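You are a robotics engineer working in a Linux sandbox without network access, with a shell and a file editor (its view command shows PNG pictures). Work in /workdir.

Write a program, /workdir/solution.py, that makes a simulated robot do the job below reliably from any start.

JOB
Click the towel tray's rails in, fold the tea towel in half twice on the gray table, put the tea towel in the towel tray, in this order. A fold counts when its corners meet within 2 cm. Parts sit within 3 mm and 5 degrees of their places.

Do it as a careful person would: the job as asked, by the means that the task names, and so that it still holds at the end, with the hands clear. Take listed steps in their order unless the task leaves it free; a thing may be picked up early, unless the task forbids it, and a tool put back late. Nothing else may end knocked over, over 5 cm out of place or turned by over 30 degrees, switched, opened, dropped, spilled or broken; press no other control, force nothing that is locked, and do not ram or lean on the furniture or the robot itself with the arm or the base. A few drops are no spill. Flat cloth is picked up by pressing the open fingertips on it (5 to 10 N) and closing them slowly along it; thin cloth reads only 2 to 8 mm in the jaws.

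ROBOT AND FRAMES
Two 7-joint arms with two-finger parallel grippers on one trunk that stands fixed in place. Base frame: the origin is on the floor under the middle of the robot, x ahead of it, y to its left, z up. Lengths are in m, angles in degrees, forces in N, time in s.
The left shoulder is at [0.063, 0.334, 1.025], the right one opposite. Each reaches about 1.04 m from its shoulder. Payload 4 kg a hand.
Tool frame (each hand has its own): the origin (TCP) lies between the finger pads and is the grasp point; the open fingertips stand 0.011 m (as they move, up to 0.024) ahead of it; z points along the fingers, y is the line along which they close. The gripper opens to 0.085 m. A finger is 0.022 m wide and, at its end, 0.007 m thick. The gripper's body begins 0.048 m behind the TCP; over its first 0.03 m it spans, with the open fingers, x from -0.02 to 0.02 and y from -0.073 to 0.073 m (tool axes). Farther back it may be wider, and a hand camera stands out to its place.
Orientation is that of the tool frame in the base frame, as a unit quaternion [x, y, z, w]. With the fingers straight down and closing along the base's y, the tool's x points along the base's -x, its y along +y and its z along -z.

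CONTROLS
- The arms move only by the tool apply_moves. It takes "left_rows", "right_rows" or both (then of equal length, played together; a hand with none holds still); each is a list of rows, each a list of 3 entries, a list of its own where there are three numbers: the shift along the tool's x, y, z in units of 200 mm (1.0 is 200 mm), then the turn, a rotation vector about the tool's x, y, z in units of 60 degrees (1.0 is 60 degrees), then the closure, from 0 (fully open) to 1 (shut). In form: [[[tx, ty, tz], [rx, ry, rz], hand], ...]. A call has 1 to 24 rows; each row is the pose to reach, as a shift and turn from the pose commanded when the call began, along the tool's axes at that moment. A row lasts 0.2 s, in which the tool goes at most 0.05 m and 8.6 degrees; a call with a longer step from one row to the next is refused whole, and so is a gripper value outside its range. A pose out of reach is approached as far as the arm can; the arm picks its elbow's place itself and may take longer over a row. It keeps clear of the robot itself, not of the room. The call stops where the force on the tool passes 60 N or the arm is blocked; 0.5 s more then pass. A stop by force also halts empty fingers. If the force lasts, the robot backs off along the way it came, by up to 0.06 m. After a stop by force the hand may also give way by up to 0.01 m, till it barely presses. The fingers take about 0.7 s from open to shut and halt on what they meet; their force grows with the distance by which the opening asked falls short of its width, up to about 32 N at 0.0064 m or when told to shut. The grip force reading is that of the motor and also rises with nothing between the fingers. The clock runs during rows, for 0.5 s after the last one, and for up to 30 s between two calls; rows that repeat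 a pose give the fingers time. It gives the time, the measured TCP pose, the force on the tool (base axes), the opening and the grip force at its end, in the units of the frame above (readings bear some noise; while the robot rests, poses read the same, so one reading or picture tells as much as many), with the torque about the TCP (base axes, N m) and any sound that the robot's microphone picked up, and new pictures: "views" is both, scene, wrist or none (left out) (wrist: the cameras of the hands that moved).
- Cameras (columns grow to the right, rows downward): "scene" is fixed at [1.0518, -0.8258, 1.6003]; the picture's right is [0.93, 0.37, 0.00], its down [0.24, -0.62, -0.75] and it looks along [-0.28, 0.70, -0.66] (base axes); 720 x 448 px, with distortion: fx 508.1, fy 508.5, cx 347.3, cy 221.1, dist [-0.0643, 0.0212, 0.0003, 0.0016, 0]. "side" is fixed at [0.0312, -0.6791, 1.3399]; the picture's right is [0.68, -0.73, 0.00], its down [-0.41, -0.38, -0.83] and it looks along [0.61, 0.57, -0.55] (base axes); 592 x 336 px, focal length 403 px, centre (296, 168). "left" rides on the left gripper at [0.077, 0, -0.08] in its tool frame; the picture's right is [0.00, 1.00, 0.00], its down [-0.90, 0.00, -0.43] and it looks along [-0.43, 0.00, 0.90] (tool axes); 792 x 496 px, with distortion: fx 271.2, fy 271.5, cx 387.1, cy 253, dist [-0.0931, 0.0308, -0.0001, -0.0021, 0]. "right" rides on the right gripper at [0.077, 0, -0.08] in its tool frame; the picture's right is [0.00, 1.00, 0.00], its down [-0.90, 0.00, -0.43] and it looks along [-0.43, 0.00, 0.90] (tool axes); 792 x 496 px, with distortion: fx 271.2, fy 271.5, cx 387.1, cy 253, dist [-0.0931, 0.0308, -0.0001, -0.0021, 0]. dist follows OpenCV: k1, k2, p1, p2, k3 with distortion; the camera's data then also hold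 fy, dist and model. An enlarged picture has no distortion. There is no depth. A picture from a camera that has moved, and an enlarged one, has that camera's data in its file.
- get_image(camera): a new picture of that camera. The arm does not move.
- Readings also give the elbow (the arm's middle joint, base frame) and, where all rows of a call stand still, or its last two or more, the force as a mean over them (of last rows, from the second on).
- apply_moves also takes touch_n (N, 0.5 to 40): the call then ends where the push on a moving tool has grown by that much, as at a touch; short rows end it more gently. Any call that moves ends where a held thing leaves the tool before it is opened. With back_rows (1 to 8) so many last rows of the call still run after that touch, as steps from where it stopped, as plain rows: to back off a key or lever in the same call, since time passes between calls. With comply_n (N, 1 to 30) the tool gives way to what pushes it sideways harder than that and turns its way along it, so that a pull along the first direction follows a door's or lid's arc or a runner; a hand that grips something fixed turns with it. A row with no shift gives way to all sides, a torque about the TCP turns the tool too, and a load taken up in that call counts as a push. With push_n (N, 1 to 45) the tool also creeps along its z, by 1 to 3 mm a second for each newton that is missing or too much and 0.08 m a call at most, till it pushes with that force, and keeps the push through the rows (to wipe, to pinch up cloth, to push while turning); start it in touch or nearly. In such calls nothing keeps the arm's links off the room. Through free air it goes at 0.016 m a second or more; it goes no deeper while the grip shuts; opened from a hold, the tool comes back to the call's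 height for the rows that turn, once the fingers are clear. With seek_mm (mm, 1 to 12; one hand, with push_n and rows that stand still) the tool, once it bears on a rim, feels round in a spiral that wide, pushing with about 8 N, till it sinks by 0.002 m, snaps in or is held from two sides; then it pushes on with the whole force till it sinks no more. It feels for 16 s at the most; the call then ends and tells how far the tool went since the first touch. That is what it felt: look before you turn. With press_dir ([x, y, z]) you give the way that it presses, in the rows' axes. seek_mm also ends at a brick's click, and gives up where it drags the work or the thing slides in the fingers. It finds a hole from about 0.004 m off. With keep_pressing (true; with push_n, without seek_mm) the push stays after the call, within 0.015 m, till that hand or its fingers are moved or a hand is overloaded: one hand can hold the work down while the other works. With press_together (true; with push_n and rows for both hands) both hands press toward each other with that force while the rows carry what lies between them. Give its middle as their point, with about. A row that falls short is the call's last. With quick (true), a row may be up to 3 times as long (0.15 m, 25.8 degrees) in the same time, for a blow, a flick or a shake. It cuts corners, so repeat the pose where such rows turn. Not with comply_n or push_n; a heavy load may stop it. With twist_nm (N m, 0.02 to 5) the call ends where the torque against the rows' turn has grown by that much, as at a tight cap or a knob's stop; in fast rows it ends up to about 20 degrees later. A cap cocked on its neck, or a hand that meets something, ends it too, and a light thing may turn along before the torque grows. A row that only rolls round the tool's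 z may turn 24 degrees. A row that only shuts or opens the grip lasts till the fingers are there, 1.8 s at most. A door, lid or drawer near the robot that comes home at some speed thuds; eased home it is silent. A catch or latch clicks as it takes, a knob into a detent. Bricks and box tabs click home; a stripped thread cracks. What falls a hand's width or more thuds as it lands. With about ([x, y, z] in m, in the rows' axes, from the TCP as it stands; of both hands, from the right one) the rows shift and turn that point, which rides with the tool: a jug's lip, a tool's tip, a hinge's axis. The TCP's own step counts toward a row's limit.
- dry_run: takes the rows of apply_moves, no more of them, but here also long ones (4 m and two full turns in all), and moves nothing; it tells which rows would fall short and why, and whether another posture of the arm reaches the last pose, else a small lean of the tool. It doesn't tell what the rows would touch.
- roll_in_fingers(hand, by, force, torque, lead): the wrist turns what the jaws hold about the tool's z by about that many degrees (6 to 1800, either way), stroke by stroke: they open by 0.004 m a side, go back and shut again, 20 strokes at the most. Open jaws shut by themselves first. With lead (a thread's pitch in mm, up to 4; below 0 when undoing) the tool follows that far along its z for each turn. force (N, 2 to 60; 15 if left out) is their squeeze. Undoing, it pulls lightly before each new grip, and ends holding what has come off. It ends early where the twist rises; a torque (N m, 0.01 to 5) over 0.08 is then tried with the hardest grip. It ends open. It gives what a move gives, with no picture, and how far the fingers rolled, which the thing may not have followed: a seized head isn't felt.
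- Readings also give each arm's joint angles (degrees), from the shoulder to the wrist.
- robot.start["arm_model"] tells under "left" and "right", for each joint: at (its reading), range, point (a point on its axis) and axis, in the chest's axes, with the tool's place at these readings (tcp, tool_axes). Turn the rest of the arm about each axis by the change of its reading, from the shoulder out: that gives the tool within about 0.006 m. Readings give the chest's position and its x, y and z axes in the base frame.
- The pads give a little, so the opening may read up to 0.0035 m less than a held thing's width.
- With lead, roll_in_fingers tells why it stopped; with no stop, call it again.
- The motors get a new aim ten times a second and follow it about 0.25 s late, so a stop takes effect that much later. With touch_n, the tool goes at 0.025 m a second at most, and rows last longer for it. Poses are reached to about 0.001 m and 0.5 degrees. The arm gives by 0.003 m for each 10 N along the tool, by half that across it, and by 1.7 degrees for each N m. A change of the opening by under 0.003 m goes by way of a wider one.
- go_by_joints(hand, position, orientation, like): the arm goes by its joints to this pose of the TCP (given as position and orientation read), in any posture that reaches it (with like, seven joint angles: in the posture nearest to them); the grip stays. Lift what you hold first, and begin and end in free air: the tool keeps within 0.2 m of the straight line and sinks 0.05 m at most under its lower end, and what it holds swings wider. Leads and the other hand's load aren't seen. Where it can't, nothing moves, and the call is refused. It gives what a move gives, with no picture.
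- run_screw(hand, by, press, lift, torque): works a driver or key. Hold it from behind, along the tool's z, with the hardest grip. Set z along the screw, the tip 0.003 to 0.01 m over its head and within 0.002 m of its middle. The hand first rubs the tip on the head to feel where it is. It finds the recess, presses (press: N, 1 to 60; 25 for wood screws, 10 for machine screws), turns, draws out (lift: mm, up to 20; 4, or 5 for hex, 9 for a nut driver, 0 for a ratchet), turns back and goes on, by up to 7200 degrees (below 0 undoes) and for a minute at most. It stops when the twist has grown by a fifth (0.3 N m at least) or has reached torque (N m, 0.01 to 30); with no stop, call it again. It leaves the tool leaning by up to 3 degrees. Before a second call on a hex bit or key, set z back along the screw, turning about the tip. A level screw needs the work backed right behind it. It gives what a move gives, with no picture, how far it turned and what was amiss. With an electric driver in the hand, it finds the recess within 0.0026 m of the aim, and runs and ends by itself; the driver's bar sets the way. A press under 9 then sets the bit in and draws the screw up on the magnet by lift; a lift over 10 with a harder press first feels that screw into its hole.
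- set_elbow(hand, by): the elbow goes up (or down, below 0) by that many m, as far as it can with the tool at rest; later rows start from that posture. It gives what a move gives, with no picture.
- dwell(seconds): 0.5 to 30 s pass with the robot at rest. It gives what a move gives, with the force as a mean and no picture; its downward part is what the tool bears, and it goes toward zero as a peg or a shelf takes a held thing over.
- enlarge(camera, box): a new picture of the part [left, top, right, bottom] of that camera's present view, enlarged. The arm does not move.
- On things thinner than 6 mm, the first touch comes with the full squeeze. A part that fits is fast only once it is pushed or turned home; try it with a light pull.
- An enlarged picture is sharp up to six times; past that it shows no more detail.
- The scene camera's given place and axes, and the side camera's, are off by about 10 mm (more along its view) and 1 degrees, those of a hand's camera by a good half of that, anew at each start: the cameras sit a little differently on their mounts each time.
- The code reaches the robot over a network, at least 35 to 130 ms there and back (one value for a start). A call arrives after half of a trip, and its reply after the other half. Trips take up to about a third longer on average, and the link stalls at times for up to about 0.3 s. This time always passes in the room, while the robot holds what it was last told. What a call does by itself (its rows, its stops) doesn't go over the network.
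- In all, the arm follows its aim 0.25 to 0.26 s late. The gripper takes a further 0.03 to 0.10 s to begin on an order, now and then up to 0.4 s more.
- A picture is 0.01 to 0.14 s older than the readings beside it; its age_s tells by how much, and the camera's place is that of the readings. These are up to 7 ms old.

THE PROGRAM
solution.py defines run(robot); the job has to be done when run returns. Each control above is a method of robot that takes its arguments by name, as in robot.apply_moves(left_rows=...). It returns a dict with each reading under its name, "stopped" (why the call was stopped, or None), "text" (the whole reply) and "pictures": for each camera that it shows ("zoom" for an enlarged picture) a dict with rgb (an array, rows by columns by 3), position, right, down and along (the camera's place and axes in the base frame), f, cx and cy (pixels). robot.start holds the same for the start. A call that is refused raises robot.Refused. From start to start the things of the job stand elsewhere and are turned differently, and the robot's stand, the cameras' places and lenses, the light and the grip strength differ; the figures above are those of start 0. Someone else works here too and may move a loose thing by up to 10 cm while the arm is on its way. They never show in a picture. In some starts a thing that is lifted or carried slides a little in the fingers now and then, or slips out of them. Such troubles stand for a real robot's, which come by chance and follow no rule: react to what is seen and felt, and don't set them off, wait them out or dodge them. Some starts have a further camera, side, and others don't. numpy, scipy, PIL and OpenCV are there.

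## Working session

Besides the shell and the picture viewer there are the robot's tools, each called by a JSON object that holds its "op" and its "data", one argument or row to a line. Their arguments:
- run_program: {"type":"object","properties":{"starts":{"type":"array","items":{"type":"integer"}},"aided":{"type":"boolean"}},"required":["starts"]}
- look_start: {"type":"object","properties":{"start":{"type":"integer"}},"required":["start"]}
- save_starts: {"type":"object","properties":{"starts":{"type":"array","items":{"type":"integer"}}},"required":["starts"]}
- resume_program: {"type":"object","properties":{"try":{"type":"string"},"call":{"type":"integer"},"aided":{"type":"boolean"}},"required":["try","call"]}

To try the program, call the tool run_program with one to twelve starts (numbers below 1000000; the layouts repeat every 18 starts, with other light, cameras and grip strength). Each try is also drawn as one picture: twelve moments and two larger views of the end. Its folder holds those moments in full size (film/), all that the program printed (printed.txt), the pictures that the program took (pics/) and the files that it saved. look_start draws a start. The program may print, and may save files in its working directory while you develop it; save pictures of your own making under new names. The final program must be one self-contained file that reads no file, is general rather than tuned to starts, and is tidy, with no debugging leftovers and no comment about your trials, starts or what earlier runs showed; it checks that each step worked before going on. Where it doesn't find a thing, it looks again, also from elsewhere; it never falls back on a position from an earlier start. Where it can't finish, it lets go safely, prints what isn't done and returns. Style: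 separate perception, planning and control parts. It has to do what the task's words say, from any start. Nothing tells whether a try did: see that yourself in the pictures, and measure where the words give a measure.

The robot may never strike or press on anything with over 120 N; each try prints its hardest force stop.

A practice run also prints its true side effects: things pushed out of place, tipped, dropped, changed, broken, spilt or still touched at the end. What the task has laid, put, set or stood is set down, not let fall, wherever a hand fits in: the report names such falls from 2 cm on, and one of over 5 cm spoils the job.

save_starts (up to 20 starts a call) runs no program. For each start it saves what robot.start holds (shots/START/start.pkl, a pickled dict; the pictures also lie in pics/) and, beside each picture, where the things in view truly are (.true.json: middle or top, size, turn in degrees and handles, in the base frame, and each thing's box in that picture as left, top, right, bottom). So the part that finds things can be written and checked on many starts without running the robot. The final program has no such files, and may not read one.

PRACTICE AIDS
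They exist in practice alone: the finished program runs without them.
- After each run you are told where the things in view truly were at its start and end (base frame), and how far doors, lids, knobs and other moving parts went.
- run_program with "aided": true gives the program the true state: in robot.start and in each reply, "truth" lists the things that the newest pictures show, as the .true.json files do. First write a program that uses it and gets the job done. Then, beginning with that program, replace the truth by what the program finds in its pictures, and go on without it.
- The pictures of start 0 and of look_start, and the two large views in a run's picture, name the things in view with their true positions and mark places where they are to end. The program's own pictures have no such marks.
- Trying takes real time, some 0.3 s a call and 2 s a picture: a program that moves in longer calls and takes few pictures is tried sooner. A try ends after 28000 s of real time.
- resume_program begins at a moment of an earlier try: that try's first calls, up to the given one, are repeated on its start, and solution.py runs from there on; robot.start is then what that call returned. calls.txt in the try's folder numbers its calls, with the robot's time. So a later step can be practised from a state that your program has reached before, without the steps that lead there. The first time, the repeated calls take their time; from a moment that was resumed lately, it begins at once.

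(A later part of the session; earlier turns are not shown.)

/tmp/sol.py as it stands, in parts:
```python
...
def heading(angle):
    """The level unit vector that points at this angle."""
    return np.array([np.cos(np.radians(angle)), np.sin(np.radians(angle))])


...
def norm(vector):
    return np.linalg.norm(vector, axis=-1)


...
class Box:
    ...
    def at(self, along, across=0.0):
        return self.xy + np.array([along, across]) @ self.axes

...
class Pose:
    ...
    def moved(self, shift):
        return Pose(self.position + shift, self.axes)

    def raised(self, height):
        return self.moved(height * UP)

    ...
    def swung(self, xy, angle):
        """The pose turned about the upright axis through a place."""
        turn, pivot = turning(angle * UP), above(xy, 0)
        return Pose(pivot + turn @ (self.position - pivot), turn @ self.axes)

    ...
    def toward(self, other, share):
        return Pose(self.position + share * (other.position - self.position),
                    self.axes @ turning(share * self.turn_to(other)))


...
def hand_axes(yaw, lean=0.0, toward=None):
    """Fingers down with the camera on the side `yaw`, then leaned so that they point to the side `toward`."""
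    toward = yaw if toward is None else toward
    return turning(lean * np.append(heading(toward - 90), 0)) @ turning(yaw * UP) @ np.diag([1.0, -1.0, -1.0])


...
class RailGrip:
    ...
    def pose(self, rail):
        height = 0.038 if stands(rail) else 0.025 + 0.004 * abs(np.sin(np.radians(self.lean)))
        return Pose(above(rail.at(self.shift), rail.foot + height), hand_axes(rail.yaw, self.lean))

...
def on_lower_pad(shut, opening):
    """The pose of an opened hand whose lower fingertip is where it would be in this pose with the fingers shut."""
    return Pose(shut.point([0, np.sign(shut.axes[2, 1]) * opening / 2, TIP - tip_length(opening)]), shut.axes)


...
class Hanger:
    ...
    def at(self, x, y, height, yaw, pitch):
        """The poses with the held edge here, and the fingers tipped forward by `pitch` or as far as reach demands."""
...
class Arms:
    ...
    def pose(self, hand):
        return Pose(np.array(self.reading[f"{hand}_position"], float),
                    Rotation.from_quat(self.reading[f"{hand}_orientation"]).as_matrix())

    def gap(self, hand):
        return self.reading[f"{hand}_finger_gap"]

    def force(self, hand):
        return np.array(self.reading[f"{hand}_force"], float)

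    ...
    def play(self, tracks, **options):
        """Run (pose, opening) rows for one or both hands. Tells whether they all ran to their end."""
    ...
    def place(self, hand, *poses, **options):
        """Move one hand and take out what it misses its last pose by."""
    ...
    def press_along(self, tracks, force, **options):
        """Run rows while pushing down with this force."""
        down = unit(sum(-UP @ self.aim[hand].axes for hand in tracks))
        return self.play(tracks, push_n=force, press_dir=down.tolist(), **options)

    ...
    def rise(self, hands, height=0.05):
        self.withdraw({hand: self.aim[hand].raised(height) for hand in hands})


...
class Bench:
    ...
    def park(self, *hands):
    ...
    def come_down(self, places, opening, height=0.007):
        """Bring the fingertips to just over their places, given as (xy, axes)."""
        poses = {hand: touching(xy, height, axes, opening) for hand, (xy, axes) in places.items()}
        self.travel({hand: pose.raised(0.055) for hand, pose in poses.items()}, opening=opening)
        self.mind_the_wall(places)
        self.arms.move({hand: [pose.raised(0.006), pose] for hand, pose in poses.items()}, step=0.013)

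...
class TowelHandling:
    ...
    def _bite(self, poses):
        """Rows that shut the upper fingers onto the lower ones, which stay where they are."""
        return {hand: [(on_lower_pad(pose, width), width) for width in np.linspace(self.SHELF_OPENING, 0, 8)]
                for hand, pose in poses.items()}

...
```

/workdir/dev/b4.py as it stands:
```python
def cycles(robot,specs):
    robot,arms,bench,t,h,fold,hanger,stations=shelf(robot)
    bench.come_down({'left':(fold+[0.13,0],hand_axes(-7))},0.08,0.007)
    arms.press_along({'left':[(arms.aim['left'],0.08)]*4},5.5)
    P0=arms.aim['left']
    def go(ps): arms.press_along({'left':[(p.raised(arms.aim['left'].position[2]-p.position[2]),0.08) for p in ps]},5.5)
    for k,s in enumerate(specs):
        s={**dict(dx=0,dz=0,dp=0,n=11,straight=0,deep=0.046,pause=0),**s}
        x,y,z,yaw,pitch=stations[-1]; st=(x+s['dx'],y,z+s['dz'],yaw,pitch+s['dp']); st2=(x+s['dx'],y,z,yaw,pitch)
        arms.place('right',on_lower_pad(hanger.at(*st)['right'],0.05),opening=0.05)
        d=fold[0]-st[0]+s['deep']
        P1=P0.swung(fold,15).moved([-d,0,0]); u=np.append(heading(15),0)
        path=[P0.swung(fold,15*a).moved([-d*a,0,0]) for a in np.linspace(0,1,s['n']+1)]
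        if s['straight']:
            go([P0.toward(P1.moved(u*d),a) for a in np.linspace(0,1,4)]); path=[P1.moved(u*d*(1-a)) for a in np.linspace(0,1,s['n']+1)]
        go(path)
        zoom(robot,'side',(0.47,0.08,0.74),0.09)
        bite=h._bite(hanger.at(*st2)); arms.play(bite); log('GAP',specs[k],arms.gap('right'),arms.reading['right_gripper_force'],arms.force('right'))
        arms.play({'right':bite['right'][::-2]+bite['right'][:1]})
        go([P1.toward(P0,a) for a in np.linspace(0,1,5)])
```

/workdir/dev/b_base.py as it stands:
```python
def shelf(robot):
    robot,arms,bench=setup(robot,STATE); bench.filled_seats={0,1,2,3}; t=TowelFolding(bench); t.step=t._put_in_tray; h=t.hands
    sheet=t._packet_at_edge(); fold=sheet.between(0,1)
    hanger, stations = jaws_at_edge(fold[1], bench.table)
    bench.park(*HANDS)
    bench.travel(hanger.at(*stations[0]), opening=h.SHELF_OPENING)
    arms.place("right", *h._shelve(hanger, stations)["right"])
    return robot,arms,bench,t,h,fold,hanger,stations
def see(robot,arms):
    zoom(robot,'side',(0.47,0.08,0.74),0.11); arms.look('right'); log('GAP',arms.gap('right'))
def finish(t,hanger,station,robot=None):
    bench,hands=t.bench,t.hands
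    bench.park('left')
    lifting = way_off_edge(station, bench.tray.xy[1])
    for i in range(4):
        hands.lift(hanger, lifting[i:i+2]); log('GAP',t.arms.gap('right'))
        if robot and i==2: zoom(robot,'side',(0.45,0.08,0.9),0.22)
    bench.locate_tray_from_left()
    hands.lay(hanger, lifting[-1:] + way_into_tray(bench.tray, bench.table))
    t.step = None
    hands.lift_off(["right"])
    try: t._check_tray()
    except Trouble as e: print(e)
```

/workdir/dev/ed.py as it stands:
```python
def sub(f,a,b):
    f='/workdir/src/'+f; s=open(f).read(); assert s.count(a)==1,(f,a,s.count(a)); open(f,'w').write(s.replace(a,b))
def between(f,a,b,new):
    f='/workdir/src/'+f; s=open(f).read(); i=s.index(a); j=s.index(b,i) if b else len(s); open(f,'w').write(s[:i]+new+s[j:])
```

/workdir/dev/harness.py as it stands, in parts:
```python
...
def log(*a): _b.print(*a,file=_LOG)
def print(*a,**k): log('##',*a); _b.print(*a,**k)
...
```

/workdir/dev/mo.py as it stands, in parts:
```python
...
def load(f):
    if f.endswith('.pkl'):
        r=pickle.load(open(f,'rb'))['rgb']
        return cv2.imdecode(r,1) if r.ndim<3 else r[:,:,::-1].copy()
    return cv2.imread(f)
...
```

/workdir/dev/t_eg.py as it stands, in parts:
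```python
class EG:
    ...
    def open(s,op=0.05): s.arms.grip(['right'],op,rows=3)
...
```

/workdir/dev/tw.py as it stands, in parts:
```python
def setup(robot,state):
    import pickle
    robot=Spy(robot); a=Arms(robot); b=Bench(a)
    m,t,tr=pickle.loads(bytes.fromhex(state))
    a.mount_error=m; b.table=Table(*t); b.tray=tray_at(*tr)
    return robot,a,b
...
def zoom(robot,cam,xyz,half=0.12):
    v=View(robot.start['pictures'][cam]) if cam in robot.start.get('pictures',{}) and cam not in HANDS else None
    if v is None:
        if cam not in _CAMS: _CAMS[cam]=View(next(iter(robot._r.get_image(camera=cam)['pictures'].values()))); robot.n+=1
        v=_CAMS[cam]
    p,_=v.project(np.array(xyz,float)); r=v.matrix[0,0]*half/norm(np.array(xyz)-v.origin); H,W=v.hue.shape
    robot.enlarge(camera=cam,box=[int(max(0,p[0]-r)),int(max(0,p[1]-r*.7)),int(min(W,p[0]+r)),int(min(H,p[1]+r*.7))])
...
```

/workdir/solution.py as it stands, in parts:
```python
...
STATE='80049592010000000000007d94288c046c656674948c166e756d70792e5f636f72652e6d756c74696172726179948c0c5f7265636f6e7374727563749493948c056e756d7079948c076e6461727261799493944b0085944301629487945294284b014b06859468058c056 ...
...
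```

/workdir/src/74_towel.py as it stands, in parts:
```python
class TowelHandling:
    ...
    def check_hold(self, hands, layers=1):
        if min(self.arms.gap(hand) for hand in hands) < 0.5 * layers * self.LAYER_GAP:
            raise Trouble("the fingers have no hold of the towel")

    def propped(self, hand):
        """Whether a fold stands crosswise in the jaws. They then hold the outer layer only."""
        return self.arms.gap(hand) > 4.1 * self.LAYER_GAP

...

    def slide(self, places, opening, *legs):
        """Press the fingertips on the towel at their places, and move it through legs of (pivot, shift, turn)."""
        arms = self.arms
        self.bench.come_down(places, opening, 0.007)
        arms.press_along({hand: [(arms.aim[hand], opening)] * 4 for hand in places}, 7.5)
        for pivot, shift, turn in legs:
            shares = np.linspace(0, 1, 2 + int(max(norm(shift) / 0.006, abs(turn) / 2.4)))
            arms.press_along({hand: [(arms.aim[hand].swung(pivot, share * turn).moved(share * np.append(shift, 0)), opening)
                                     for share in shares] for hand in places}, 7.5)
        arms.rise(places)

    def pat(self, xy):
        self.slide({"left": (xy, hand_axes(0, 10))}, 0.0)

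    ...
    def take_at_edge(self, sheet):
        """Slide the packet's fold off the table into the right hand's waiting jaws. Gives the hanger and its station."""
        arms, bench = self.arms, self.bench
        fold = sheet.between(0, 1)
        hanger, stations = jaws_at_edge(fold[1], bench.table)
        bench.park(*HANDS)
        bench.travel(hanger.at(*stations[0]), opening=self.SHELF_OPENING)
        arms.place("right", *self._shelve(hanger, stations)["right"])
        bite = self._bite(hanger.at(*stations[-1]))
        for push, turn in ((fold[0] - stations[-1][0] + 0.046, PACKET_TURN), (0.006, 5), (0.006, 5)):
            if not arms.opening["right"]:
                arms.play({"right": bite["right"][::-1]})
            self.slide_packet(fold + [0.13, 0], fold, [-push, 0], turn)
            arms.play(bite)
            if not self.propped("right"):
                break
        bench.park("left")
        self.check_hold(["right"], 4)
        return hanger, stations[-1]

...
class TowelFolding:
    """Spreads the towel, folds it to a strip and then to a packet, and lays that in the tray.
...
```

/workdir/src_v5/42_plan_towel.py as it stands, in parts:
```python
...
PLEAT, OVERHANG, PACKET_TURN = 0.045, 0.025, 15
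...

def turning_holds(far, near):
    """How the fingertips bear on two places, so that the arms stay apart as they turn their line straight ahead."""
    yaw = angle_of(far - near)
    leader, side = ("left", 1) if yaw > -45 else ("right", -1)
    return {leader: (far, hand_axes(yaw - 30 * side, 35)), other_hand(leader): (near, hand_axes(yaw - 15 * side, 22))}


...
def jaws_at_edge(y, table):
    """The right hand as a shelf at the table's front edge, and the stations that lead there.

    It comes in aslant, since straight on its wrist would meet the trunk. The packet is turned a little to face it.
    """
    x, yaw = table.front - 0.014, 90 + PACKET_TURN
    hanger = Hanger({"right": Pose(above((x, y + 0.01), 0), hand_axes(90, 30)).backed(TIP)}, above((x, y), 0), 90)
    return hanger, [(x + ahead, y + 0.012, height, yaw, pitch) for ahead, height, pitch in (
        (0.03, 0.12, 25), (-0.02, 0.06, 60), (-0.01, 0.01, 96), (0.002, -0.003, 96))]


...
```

```bash
cd /workdir; grep "GAP" runs/091_start2/log.txt | cut -c1-200 ; grep -o "^.* towel \[\[.*\]\]" runs/091_start2/log.txt; ./show 091_start2 6 320 $(grep "enlarge side\|get_image right" runs/091_start2/log.txt | cut -d' ' -f1)
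```

```text
GAP {'deep': 0.03, 'way': [(0, -0.025, 0), (-0.008, -0.003, 0), (0, 0, 0)]} 0.0066 5.4 [-0.3  0.8  2.5]
GAP {'deep': 0.026, 'back': 0.002} 0.0041 37.5 [-1.4  0.6  5.1]
GAP {'deep': 0.04, 'way': [(0, -0.03, 0), (-0.012, -0.003, 0), (0, 0, 0)]} 0.0107 38.6 [-0.6 -0.2  1. ]
GAP {'deep': 0.046, 'way': [(0, -0.008, 0), (-0.012, 0.004, 0), (-0.004, 0.015, 0), (0.008, 0.015, 0)]} 0.0068 8.2 [0.1 0.  0.5]
GAP {'deep': 0.03, 'way': [(0, -0.025, 0), (0, 0, 0)]} 0.0073 7.3 [-0.3 -0.6  1.5]
2 get_image left towel [[0.733, 0.163, 0.743], [0.734, 0.164, 0.748], [0.736, 0.162, 0.748], [0.731, 0.16, 0.741]]
16 enlarge side towel [[0.694, 0.163, 0.743], [0.694, 0.163, 0.748], [0.696, 0.161, 0.749], [0.692, 0.159, 0.741]]
18 get_image right towel [[0.694, 0.163, 0.743], [0.694, 0.163, 0.748], [0.696, 0.161, 0.749], [0.692, 0.159, 0.741]]
20 enlarge side towel [[0.694, 0.163, 0.743], [0.694, 0.163, 0.748], [0.696, 0.161, 0.749], [0.692, 0.159, 0.741]]
27 enlarge side towel [[0.699, 0.164, 0.743], [0.7, 0.164, 0.748], [0.701, 0.163, 0.749], [0.697, 0.16, 0.741]]
37 enlarge side towel [[0.685, 0.164, 0.743], [0.685, 0.164, 0.748], [0.687, 0.163, 0.749], [0.683, 0.16, 0.741]]
39 get_image right towel [[0.685, 0.164, 0.743], [0.685, 0.164, 0.748], [0.687, 0.163, 0.749], [0.683, 0.16, 0.741]]
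41 enlarge side towel [[0.685, 0.164, 0.743], [0.685, 0.164, 0.748], [0.687, 0.163, 0.749], [0.683, 0.16, 0.741]]
48 enlarge side towel [[0.653, 0.165, 0.742], [0.673, 0.165, 0.745], [0.679, 0.163, 0.744], [0.645, 0.158, 0.741]]
50 get_image right towel [[0.653, 0.165, 0.742], [0.673, 0.165, 0.745], [0.68, 0.163, 0.744], [0.645, 0.158, 0.741]]
52 enlarge side towel [[0.653, 0.165, 0.742], [0.673, 0.165, 0.745], [0.68, 0.163, 0.744], [0.645, 0.158, 0.741]]
59 enlarge side towel [[0.668, 0.166, 0.742], [0.688, 0.166, 0.745], [0.695, 0.164, 0.744], [0.66, 0.159, 0.741]]
61 get_image right towel [[0.668, 0.166, 0.742], [0.688, 0.166, 0.745], [0.695, 0.164, 0.744], [0.66, 0.159, 0.741]]
63 enlarge side towel [[0.668, 0.166, 0.742], [0.688, 0.166, 0.745], [0.695, 0.164, 0.744], [0.66, 0.159, 0.741]]
```

View /workdir/v/m.png

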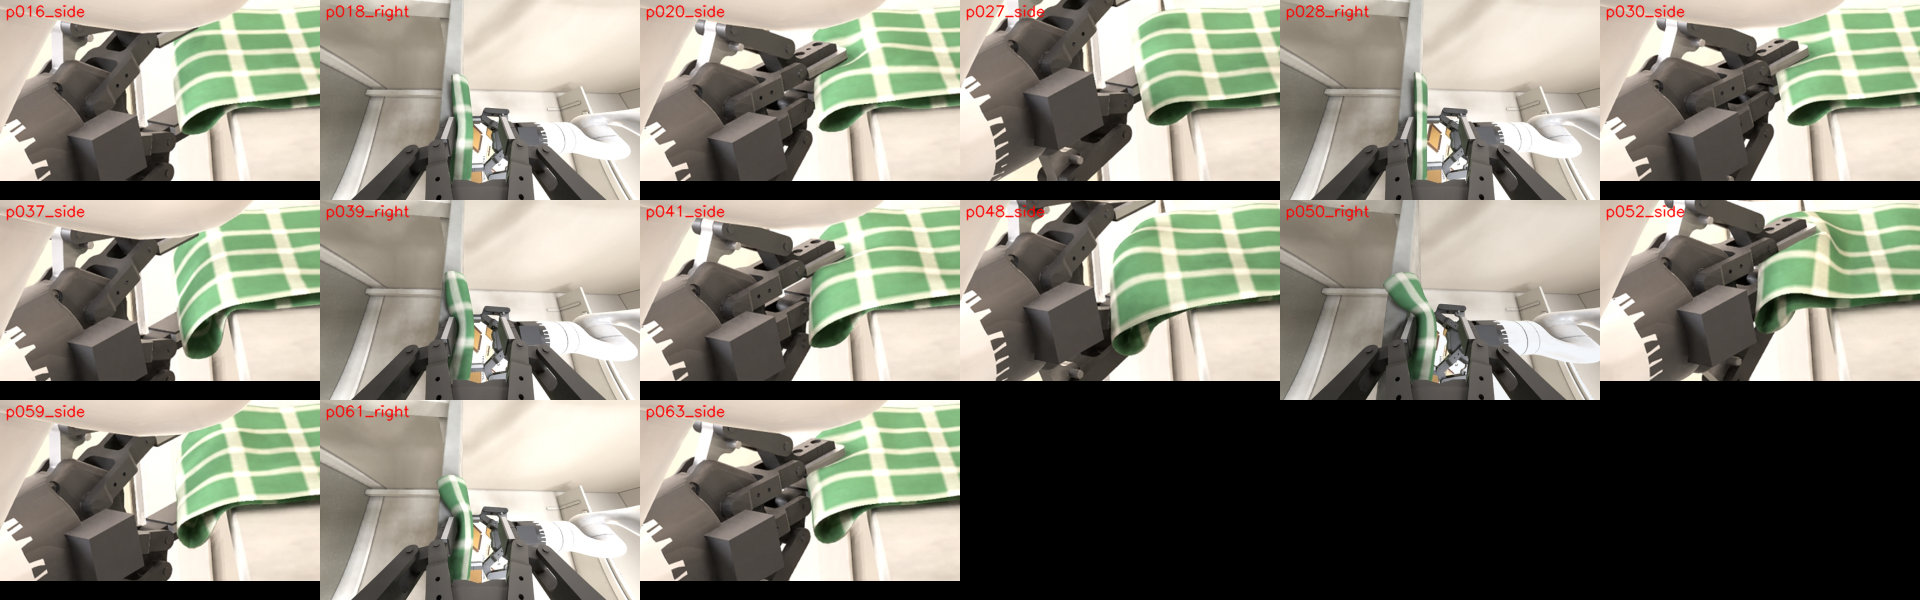

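```bash
cd /workdir && cat > dev/b6.py <<'EOF'
def cycles(robot,specs,end=False):
    robot,arms,bench,t,h,fold,hanger,stations=shelf(robot)
    bench.come_down({'left':(fold+[0.13,0],hand_axes(-7))},0.08,0.007)
    arms.press_along({'left':[(arms.aim['left'],0.08)]*4},5.5)
    P0=arms.aim['left']
    def go(ps): arms.press_along({'left':[(p.raised(arms.aim['left'].position[2]-p.position[2]),0.08) for p in ps]},5.5)
    for k,s in enumerate(specs):
        s={**dict(dx=0,dz=0,dp=0,n=23,deep=0.046,turn=15,amp=0.012,bite=1),**s}
        x,y,z,yaw,pitch=stations[-1]; st=(x+s['dx'],y,z+s['dz'],yaw,pitch+s['dp'])
        arms.place('right',on_lower_pad(hanger.at(*st)['right'],0.05),opening=0.05)
        d=fold[0]-st[0]+s['deep']
        path=[P0.swung(fold,s['turn']*a).moved([-d*a,s['amp']*np.sin((s['n']-i)*np.pi/2)*(i>0),0]) for i,a in enumerate(np.linspace(0,1,s['n']+1))]
        go(path)
        zoom(robot,'side',(0.47,0.08,0.74),0.09)
        if s['bite']:
            bite=h._bite(hanger.at(*st)); arms.play(bite); log('GAP',specs[k],arms.gap('right'),arms.reading['right_gripper_force'],arms.force('right'))
            if end and k==len(specs)-1: arms.rise(['left']); return finish(t,hanger,st,robot)
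            arms.play({'right':bite['right'][::-2]+bite['right'][:1]})
        go([path[-1].toward(P0,a) for a in np.linspace(0,1,5)])
EOF
(cat dev/b_base.py dev/b6.py; echo "def run(robot): cycles(robot,[{},dict(amp=0,dz=-0.01,n=8,bite=0),dict(amp=0,n=11,bite=0),{},dict(amp=0,n=11,dp=-16,bite=0),dict(dp=-10),dict(amp=0.018),dict(amp=0,n=11,bite=0),{}],True)") | ./mkt 085_start2
```

```text
(no output)
```

{"op": "resume_program", "data": {
  "try": "086_start2",
  "call": 464,
  "aided": true
}}

```text
start 2: the program ran to its end; ended at 1111 s after 91 calls; force stops 0; side effects: none; picture: runs/092_start2/film.png
truly, at the start (base frame, m): long rail middle [0.68, 0.41, 0.757], turned -96.0 degrees; long rail middle [0.699, 0.221, 0.757], turned -91.0 degrees; short rail middle [0.692, 0.325, 0.757], turned -10.0 degrees; short rail middle [0.707, -0.215, 0.757], turned -22.0 degrees; tea towel middle [0.777, 0.004, 0.758], its own corners [[0.686, 0.104, 0.741], [0.706, -0.051, 0.741], [0.901, -0.075, 0.742], [0.873, 0.133, 0.742]], 23% lying open; gray table top [0.845, -0.075, 0.74], turned -90.0 degrees; towel tray top [0.71, -0.45, 0.749], turned -90.0 degrees; towel tray middle [0.71, -0.45, 0.747], turned -90.0 degrees; door lever middle [0.339, 0.522, 1.021], turned to -0.0 degrees (shut 0.0, open 40.0)
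truly, at the end (base frame, m): long rail middle [0.707, -0.327, 0.766], turned -90.0 degrees; long rail middle [0.708, -0.577, 0.766], turned 90.0 degrees; short rail middle [0.857, -0.451, 0.766], turned -90.0 degrees; short rail middle [0.557, -0.453, 0.766], turned -90.0 degrees; tea towel middle [0.724, -0.449, 0.752], its own corners [[0.608, -0.373, 0.755], [0.61, -0.372, 0.752], [0.609, -0.37, 0.75], [0.606, -0.378, 0.757]], 26% lying open; gray table top [0.845, -0.075, 0.74], turned -90.0 degrees; towel tray top [0.707, -0.452, 0.749], turned -90.0 degrees; towel tray middle [0.707, -0.452, 0.747], turned -90.0 degrees; door lever middle [0.339, 0.522, 1.021], turned to -0.0 degrees (shut 0.0, open 40.0)
truly, parts that move: door lever turns from 0 (shut) to 40 (open) degrees: -0 at the start, -0 to -0 on the way, -0 at the end
```

```bash
cd /workdir; grep "GAP" runs/092_start2/log.txt | cut -c1-200 ; grep -o "^.* towel \[\[.*\]\]" runs/092_start2/log.txt; ./show 092_start2 5 340 $(grep "enlarge side" runs/092_start2/log.txt | cut -d' ' -f1)
```

```text
GAP {} 0.0039 33.8 [0.2 0.4 3.3]
GAP {} 0.0033 37.9 [-0.4 -0.7  3.7]
GAP {'dp': -10} 0.0039 33.8 [-0.5 -0.4  5.2]
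GAP {'amp': 0.018} 0.0036 38.9 [-2.  -1.3  5.8]
GAP {} 0.0034 32.6 [ 0.2 -0.8  4.6]
GAP 0.0034
GAP 0.0034
GAP 0.0034
GAP 0.0034
2 get_image left towel [[0.733, 0.163, 0.743], [0.734, 0.164, 0.748], [0.736, 0.162, 0.748], [0.731, 0.16, 0.741]]
16 enlarge side towel [[0.646, 0.223, 0.743], [0.647, 0.223, 0.748], [0.649, 0.222, 0.749], [0.646, 0.219, 0.741]]
24 enlarge side towel [[0.649, 0.22, 0.743], [0.65, 0.22, 0.748], [0.651, 0.219, 0.749], [0.648, 0.216, 0.741]]
30 enlarge side towel [[0.648, 0.22, 0.743], [0.649, 0.221, 0.748], [0.651, 0.22, 0.749], [0.648, 0.216, 0.741]]
36 enlarge side towel [[0.647, 0.223, 0.743], [0.648, 0.224, 0.748], [0.65, 0.222, 0.749], [0.647, 0.219, 0.741]]
44 enlarge side towel [[0.649, 0.221, 0.743], [0.65, 0.221, 0.748], [0.652, 0.22, 0.749], [0.649, 0.217, 0.741]]
50 enlarge side towel [[0.647, 0.225, 0.743], [0.648, 0.225, 0.748], [0.649, 0.224, 0.749], [0.647, 0.221, 0.741]]
58 enlarge side towel [[0.648, 0.224, 0.743], [0.648, 0.224, 0.748], [0.65, 0.223, 0.749], [0.647, 0.22, 0.741]]
66 enlarge side towel [[0.65, 0.221, 0.743], [0.65, 0.221, 0.748], [0.652, 0.22, 0.749], [0.649, 0.217, 0.741]]
72 enlarge side towel [[0.647, 0.224, 0.743], [0.648, 0.224, 0.748], [0.649, 0.223, 0.749], [0.647, 0.22, 0.741]]
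80 enlarge side towel [[0.415, 0.163, 0.792], [0.431, 0.17, 0.795], [0.433, 0.175, 0.795], [0.413, 0.157, 0.795]]
84 get_image left towel [[0.436, -0.371, 0.791], [0.453, -0.369, 0.794], [0.459, -0.365, 0.795], [0.433, -0.378, 0.793]]
91 get_image right towel [[0.608, -0.373, 0.755], [0.61, -0.372, 0.752], [0.609, -0.37, 0.75], [0.606, -0.378, 0.757]]
```

View /workdir/v/m.png

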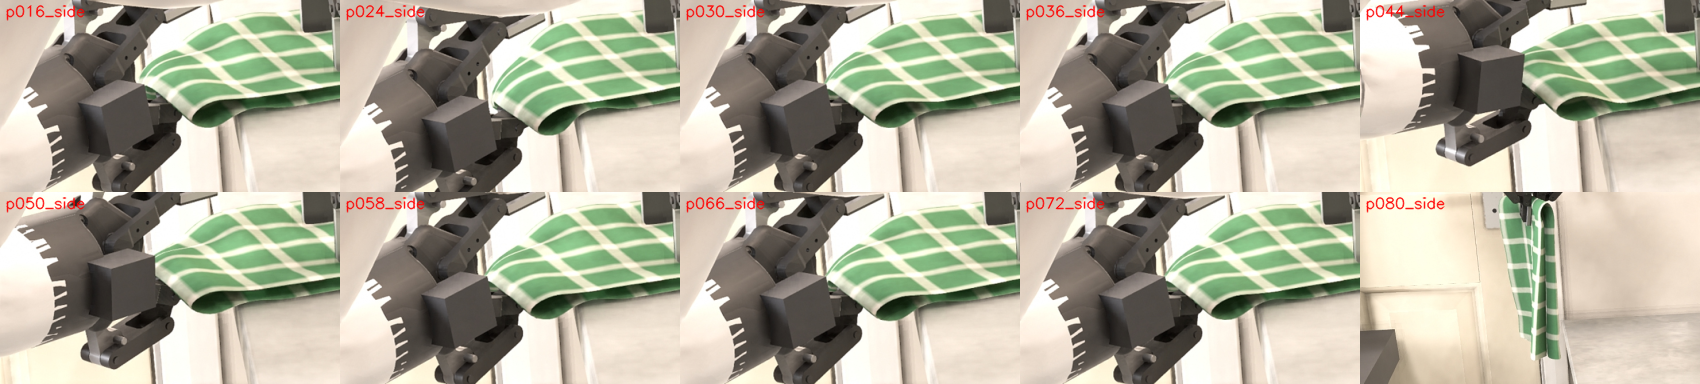

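```bash
cd /workdir && python3 - <<'EOF'
s=open('dev/b6.py').read()
s=s.replace("bite=1),","bite=1,straight=0),").replace("        go(path)\n","""        if s['straight']:
            P1=path[-1]; u=np.append(heading(15),0); go([P0.toward(P1.moved(u*d),a) for a in np.linspace(0,1,4)]); path=[P1.moved(u*d*(1-a)) for a in np.linspace(0,1,8)]
        go(path)
""")
open('dev/b6.py','w').write(s)
EOF
(cat dev/b_base.py dev/b6.py; echo "S=dict(straight=1,dz=-0.006); N=dict(amp=0,n=11,bite=0)"; echo "def run(robot): cycles(robot,[S,S,N,dict(N,dp=-16),N,dict(bite=0),N,dict(dp=-10,amp=0.018,bite=0),N,dict(dp=-10,amp=0.018)],True)") | ./mkt 085_start2
```

```text
(no output)
```

{"op": "resume_program", "data": {
  "try": "086_start2",
  "call": 464,
  "aided": true
}}

```text
start 2: the program ran to its end; ended at 1108 s after 94 calls; force stops 0; side effects: none; picture: runs/093_start2/film.png
truly, at the start (base frame, m): long rail middle [0.68, 0.41, 0.757], turned -96.0 degrees; long rail middle [0.699, 0.221, 0.757], turned -91.0 degrees; short rail middle [0.692, 0.325, 0.757], turned -10.0 degrees; short rail middle [0.707, -0.215, 0.757], turned -22.0 degrees; tea towel middle [0.777, 0.004, 0.758], its own corners [[0.686, 0.104, 0.741], [0.706, -0.051, 0.741], [0.901, -0.075, 0.742], [0.873, 0.133, 0.742]], 23% lying open; gray table top [0.845, -0.075, 0.74], turned -90.0 degrees; towel tray top [0.71, -0.45, 0.749], turned -90.0 degrees; towel tray middle [0.71, -0.45, 0.747], turned -90.0 degrees; door lever middle [0.339, 0.522, 1.021], turned to -0.0 degrees (shut 0.0, open 40.0)
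truly, at the end (base frame, m): long rail middle [0.707, -0.327, 0.766], turned -90.0 degrees; long rail middle [0.708, -0.577, 0.766], turned 90.0 degrees; short rail middle [0.857, -0.451, 0.766], turned -90.0 degrees; short rail middle [0.557, -0.453, 0.766], turned -90.0 degrees; tea towel middle [0.721, -0.446, 0.752], its own corners [[0.601, -0.374, 0.754], [0.608, -0.369, 0.75], [0.61, -0.367, 0.75], [0.6, -0.378, 0.756]], 27% lying open; gray table top [0.845, -0.075, 0.74], turned -90.0 degrees; towel tray top [0.707, -0.452, 0.749], turned -90.0 degrees; towel tray middle [0.707, -0.452, 0.747], turned -90.0 degrees; door lever middle [0.339, 0.522, 1.021], turned to -0.0 degrees (shut 0.0, open 40.0)
truly, parts that move: door lever turns from 0 (shut) to 40 (open) degrees: -0 at the start, -0 to -0 on the way, -0 at the end
```

```bash
cd /workdir; grep "GAP" runs/093_start2/log.txt | cut -c1-200 ; grep -o "^.* towel \[\[.*\]\]" runs/093_start2/log.txt | sed -n '2p;4p;11,14p'; ./show 093_start2 5 340 $(grep "enlarge side" runs/093_start2/log.txt | cut -d' ' -f1 | head -10)
```

```text
GAP {'straight': 1, 'dz': -0.006} 0.0104 37.7 [-0.6 -0.5  5.8]
GAP {'straight': 1, 'dz': -0.006} 0.0089 14.7 [-2.4 -1.3  6.2]
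GAP {'dp': -10, 'amp': 0.018} 0.0065 5.4 [-0.8 -0.3  2.6]
GAP 0.0061
GAP 0.0033
GAP 0.0033
GAP 0.0033
17 enlarge side towel [[0.647, 0.224, 0.743], [0.648, 0.224, 0.748], [0.65, 0.223, 0.749], [0.647, 0.22, 0.741]]
34 enlarge side towel [[0.648, 0.22, 0.743], [0.649, 0.22, 0.748], [0.65, 0.219, 0.749], [0.648, 0.215, 0.741]]
76 enlarge side towel [[0.648, 0.223, 0.743], [0.648, 0.223, 0.748], [0.65, 0.222, 0.749], [0.647, 0.219, 0.741]]
83 enlarge side towel [[0.415, 0.153, 0.786], [0.431, 0.161, 0.789], [0.435, 0.169, 0.792], [0.408, 0.14, 0.786]]
87 get_image left towel [[0.438, -0.385, 0.782], [0.457, -0.379, 0.786], [0.462, -0.371, 0.79], [0.428, -0.394, 0.783]]
94 get_image right towel [[0.601, -0.374, 0.754], [0.608, -0.369, 0.75], [0.61, -0.367, 0.75], [0.6, -0.378, 0.756]]
```

View /workdir/v/m.png

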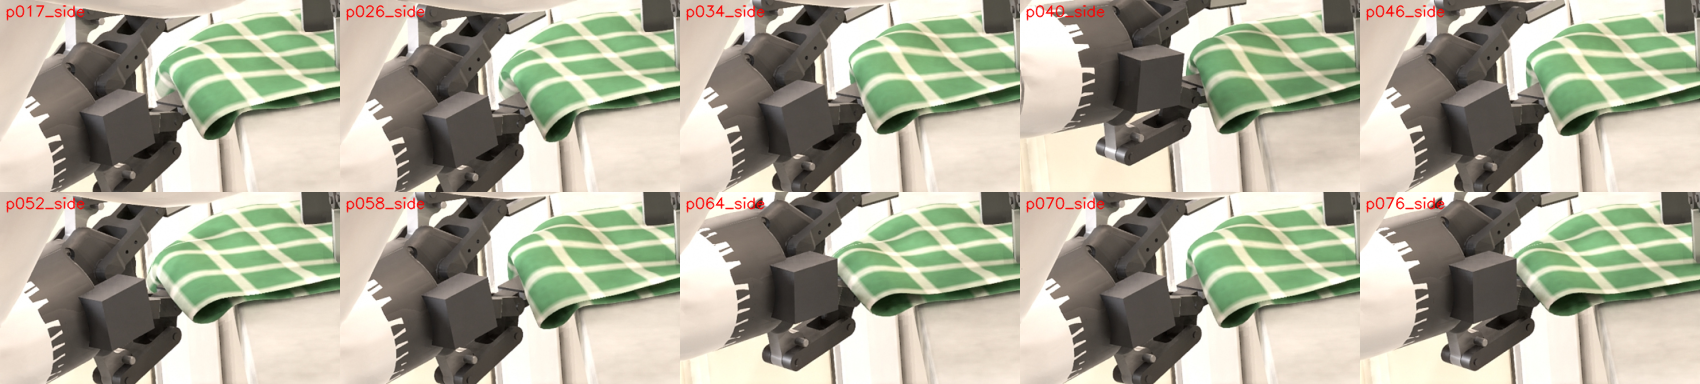

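```bash
cd /workdir && PYTHONPATH=dev python3 - <<'EOF'
from ed import *
between('74_towel.py','    def slide(self, places','    def pat(self','''    def bear_on(self, places, opening):
        self.bench.come_down(places, opening, 0.007)
        self.shove({hand: [self.arms.aim[hand]] * 4 for hand in places})

    def shove(self, paths):
        self.arms.press_along({hand: [(pose, self.arms.opening[hand]) for pose in path] for hand, path in paths.items()}, 6.5)

    def slide(self, places, opening, *legs):
        """Press the fingertips on the towel at their places, and move it through legs of (pivot, shift, turn)."""
        self.bear_on(places, opening)
        for leg in legs:
            self.shove({hand: sliding(self.arms.aim[hand], *leg) for hand in places})
        self.arms.rise(places)

''')
between('74_towel.py','        bite = self._bite(hanger.at(*stations[-1]))\n        for push','        bench.park("left")\n        self.check_hold(["right"], 4)','''        self.bear_on({"left": (fold + [0.13, 0], hand_axes(-PACKET_TURN / 2))}, 0.08)
        self.shove({"left": edging(arms.aim["left"], fold, stations[-1][0] - 0.046)})
        arms.play(self._bite(hanger.at(*stations[-1])))
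        if self.propped("right"):
            self.shove({"left": sliding(arms.aim["left"], fold, 0.009 * heading(PACKET_TURN), 0)})
        arms.rise(["left"])
''')
sub('74_towel.py','"""Whether a fold stands crosswise in the jaws. They then hold the outer layer only."""','"""Whether a fold stands crosswise in the jaws and keeps them from shutting."""')
sub('42_plan_towel.py','def turning_holds(far','''def sliding(pose, pivot, shift, turn):
    """Poses in small steps that turn a hand about a pivot while they shift it."""
    return [pose.swung(pivot, share * turn).moved(share * np.append(shift, 0))
            for share in np.linspace(0, 1, 2 + int(max(norm(shift) / 0.006, abs(turn) / 2.4)))]


def edging(pose, fold, goal_x):
    """Poses that work the packet's fold back to some x in a zigzag. Pushed straight, it would stick on a finger pad."""
    return [pose.swung(fold, share * PACKET_TURN).moved([share * (goal_x - fold[0]), 0.016 * sway, 0])
            for share, sway in zip(np.linspace(0, 1, 24), itertools.cycle((-1, 0, 1, 0)))]


def turning_holds(far''')
sub('42_plan_towel.py','(-0.01, 0.01, 96), (0.002, -0.003, 96))','(-0.01, 0.01, 91), (0.002, -0.003, 91))')
EOF
sed -n '/def take_at_edge/,/def let_go/p' src/74_towel.py
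cat > dev/r_tray.py <<'EOF'
def run(robot):
    robot,arms,bench=setup(robot,STATE); bench.filled_seats={0,1,2,3}; t=TowelFolding(bench); t.ATTEMPTS=1; t.step=t._put_in_tray
    try: t.run()
    except Trouble as e: print(e)
EOF
./mkt 085_start8 < dev/r_tray.py; cat src/72_rails.py | sed -n '166,290p'
```

```text
    def take_at_edge(self, sheet):
        """Slide the packet's fold off the table into the right hand's waiting jaws. Gives the hanger and its station."""
        arms, bench = self.arms, self.bench
        fold = sheet.between(0, 1)
        hanger, stations = jaws_at_edge(fold[1], bench.table)
        bench.park(*HANDS)
        bench.travel(hanger.at(*stations[0]), opening=self.SHELF_OPENING)
        arms.place("right", *self._shelve(hanger, stations)["right"])
        self.bear_on({"left": (fold + [0.13, 0], hand_axes(-PACKET_TURN / 2))}, 0.08)
        self.shove({"left": edging(arms.aim["left"], fold, stations[-1][0] - 0.046)})
        arms.play(self._bite(hanger.at(*stations[-1])))
        if self.propped("right"):
            self.shove({"left": sliding(arms.aim["left"], fold, 0.009 * heading(PACKET_TURN), 0)})
        arms.rise(["left"])
        bench.park("left")
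        self.check_hold(["right"], 4)
        return hanger, stations[-1]

    def let_go(self):

    ATTEMPTS = 50

    def __init__(self, bench):
        self.bench, self.arms, self.hands = bench, bench.arms, RailHandling(bench)
        self.slid = np.zeros(2)
        self.doubtful_lengths = set()
        self.clicks = self.arms.clicks

    def run(self):
        bench = self.bench
        for _ in range(self.ATTEMPTS):
            try:
                bench.survey()
                if bench.strays:
                    self._recover_stray()
                    if len(bench.rails + bench.fitted) < 4:
                        continue
                for index in sorted({0, 1, 2, 3} - bench.filled_seats):
                    self._fit(index)
                bench.locate_tray()
                self._slide_tray(-self.slid)
                self._check_seats()
                return
            except Trouble as trouble:
                print(f"Rails: {trouble}; looking again.")
                self.hands.let_go()
        raise Trouble(f"only {len(bench.filled_seats)} of the 4 rails are in")

    def _check_seats(self):
        bench = self.bench
        view = bench.locate_tray()
        lost = {index for index in bench.filled_seats if wood_along(view, seats(bench.tray)[index]) < 0.3}
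        bench.filled_seats -= lost
        if lost:
            raise Trouble("a rail is no longer in its slot")

    def _recover_stray(self):
        """Deal with the uppermost of the rails that do not stand on the table."""
        bench = self.bench
        bench.measure_strays()
        rail = max(bench.strays, key=lambda rail: rail.foot)
        bench.forget(rail)
        self.doubtful_lengths.add(rail.length)
        for index, seat in enumerate(seats(bench.tray)):
            if stands(rail) and norm(rail.xy - seat.xy) < 0.011 and abs(wrap(rail.yaw - seat.yaw, 180)) < 4:
                self.hands.pick(rail_grips("right", seat, [], bench.table)[0], seat)
                self._press_home(index)
                return
        self.hands.retrieve(rail)

    def _fitting_grip(self, rail, seat):
        """A grip of the right hand that can take the rail straight to its seat, if there is one."""
        return next((grip for grip in self.hands.grips("right", rail, shifts=[0])
                     if abs(grip.lean) <= 20 and not grip.roll and grip.poses_at(seat, self.bench.table)), None)

    def _fit(self, index):
        bench, hands = self.bench, self.hands
        bench.park("left")
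        self._check_seats()
        if bench.filled_seats:
            self._slide_tray(shift_into_reach(seats(bench.tray)[index]))
        fitting = [rail for rail in bench.rails if rail.length == seats(bench.tray)[index].length]
        if not fitting:
            raise Trouble("a rail was not found")
        rail = min(fitting, key=lambda rail: rail.xy[1])
        if self._fitting_grip(rail, seats(bench.tray)[index]) is None:
            rail = hands.fetch(rail)
        bench.park("left")
        bench.locate_tray()
        seat = seats(bench.tray)[index]
        rail = hands.inspect("right", rail)
        grip = self._fitting_grip(rail, seat)
        if grip is None:
            raise Trouble("a rail stands out of reach")
        hands.pick(grip, rail)
        goal = grip.poses_at(seat, bench.table)[0]
        hands.carry(goal, 0.016)
        self.arms.try_move({"right": [goal]}, step=0.002, touch_n=3)
        self._press_home(index)

    def _press_home(self, index):
        """Feel the held rail into the slot under it, and press till it clicks."""
        arms, bench, hands = self.arms, self.bench, self.hands
        tray, touch = bench.tray, arms.pose("right").position[2]
        if arms.clicks == self.clicks and hands.holding():
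            arms.press("right", 16, rows=6, seek_mm=4)
        if arms.clicks > self.clicks:
            bench.filled_seats.add(index)
            self._ease_off()
            return
        sank = arms.pose("right").position[2] < max(touch - 0.004, hands.grip.pose(seats(tray)[index]).position[2] + 0.002)
        if sank and hands.holding():
            rail = hands.stand_aside()
            bench.locate_tray()
            if norm(bench.tray.xy - tray.xy) < 0.012 and rail.length in self.doubtful_lengths:
                hands.tip_over(rail)
                raise Trouble("a rail went in without a click, and is being turned over")
            self.doubtful_lengths.add(rail.length)
        raise Trouble("a rail did not click in")

    def _ease_off(self):
        self.clicks = self.arms.clicks
        self.arms.try_move({"right": [self.arms.pose("right")]})
        self.hands.release()

    def _slide_tray(self, shift):
        """Slide the tray over the table by its nearest rail, and press that rail home once more."""
        arms, bench = self.arms, self.bench
        if norm(shift) < 0.005:
            return
        handle = min(bench.fitted, key=lambda seat: seat.xy[0])
        self.hands.pick(rail_grips("right", handle, [], bench.table)[0], handle)
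        start = arms.aim["right"]
        arms.try_move({"right": [start.moved(np.append(shift, 0))]}, step=0.005, touch_n=12)
        arms.press("right", 14, rows=4)
        shift = (arms.pose("right").position - start.position)[:2]
        self.slid += shift
        bench.tray = replace(bench.tray, xy=bench.tray.xy + shift)
        self._ease_off()
```

{"op": "resume_program", "data": {
  "try": "085_start8",
  "call": 385,
  "aided": true
}}

```text
start 8: the program ran to its end; ended at 868 s after 32 calls; force stops 0; side effects: none; picture: runs/094_start8/film.png
truly, at the start (base frame, m): long rail middle [0.657, 0.399, 0.757], turned -96.0 degrees; long rail middle [0.731, 0.301, 0.757], turned 77.0 degrees; short rail middle [0.729, 0.208, 0.757], turned -171.0 degrees; short rail middle [0.74, -0.211, 0.757], turned 157.0 degrees; tea towel middle [0.777, 0.004, 0.758], its own corners [[0.686, 0.104, 0.741], [0.706, -0.051, 0.741], [0.901, -0.075, 0.742], [0.873, 0.133, 0.742]], 23% lying open; gray table top [0.845, -0.075, 0.74], turned -90.0 degrees; towel tray top [0.71, -0.45, 0.749], turned -90.0 degrees; door lever middle [0.339, 0.522, 1.021], turned to -0.0 degrees (shut 0.0, open 40.0); towel tray middle [0.71, -0.45, 0.747], turned -90.0 degrees
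truly, at the end (base frame, m): long rail middle [0.634, -0.325, 0.766], turned -90.0 degrees; long rail middle [0.635, -0.575, 0.766], turned -90.0 degrees; short rail middle [0.785, -0.449, 0.766], turned -90.0 degrees; short rail middle [0.485, -0.45, 0.766], turned 90.0 degrees; tea towel middle [0.645, -0.446, 0.752], its own corners [[0.527, -0.373, 0.756], [0.53, -0.37, 0.752], [0.527, -0.368, 0.75], [0.53, -0.375, 0.757]], 26% lying open; gray table top [0.845, -0.075, 0.74], turned -90.0 degrees; towel tray top [0.635, -0.45, 0.749], turned -90.0 degrees; towel tray middle [0.635, -0.45, 0.747], turned -90.0 degrees; door lever middle [0.339, 0.522, 1.021], turned to -0.0 degrees (shut 0.0, open 40.0)
truly, parts that move: door lever turns from 0 (shut) to 40 (open) degrees: -0 at the start, -0 to -0 on the way, -0 at the end
```

```bash
cd /workdir && ./tws 094_start8 | cut -c1-160; cat > trays <<'EOF'
#!/usr/bin/env python
import sys,glob,pickle
last=None
for f in sorted(glob.glob(f'/workdir/runs/{sys.argv[1]}/p*.pkl')):
    p=pickle.load(open(f,'rb'))
    for x in p['truth'] or []:
        if x['name']=='towel tray':
            c=x.get('centre') or x.get('top') or x; c=[round(v,2) for v in c[:2]] if isinstance(c,list) else c
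            if c!=last: print(f.split('/')[-1],c); last=c
            break
EOF
chmod +x trays; ./trays 085_start8 | head -20; grep -n -A2 "'touch_n': 12" runs/085_start8/log.txt | sed 's/J\[[^]]*\]//g' | cut -c1-200 | tail -12
```

```text
094_start8 
  p2 f2 [0.179 0.169 0.244 0.248 0.3   0.302] rag 0.005 gap 19 [[-8,6,-6],[0,0,0],[4,1,3],[-12,2,-8]] 
     JAWSpat true [[733,160,743],[742,155,748],[745,156,750],[728,156,741]] 
     JAWS0.0049 true [[646,220,743],[656,216,748],[659,218,750],[643,215,741]] 
  p32 f2 [0.168 0.169 0.232 0.235 0.286 0.289] rag 0.007 gap 10 [[-3,-3,4],[0,0,0],[-3,2,-2],[0,-5,5]]  
p004_scene.pkl [0.71, -0.45]
p085_left.pkl [0.6, -0.45]
p289_right.pkl [0.64, -0.45]
79:78 t=151/137 {'touch_n': 12} R [0.4497,-0.4486,0.7872] F[2.2,-0.8,3.3] g0.0122  
80-79 t=152/139 {'push_n': 14} R [0.4486,-0.4487,0.7861] F[-1.4,0.4,14.4] g0.0122  
81-80 t=153/139  R [0.4492,-0.4487,0.787] F[1.0,3.2,6.5] g0.0122  
--
288:283 t=513/430 {'touch_n': 12} R [0.4843,-0.4485,0.7877] F[2.1,-0.9,2.9] g0.0118  ["stopped in row 9 (right hand): the force on the tool changed by as much as was asked; the commanded pose now lies
289-284 t=514/431 {'push_n': 14} R [0.4843,-0.4486,0.7876] F[-1.2,1.8,13.6] g0.0118  
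290-285 t=515/432  R [0.4843,-0.4486,0.7876] F[0.5,-0.7,4.4] g0.0118  
```

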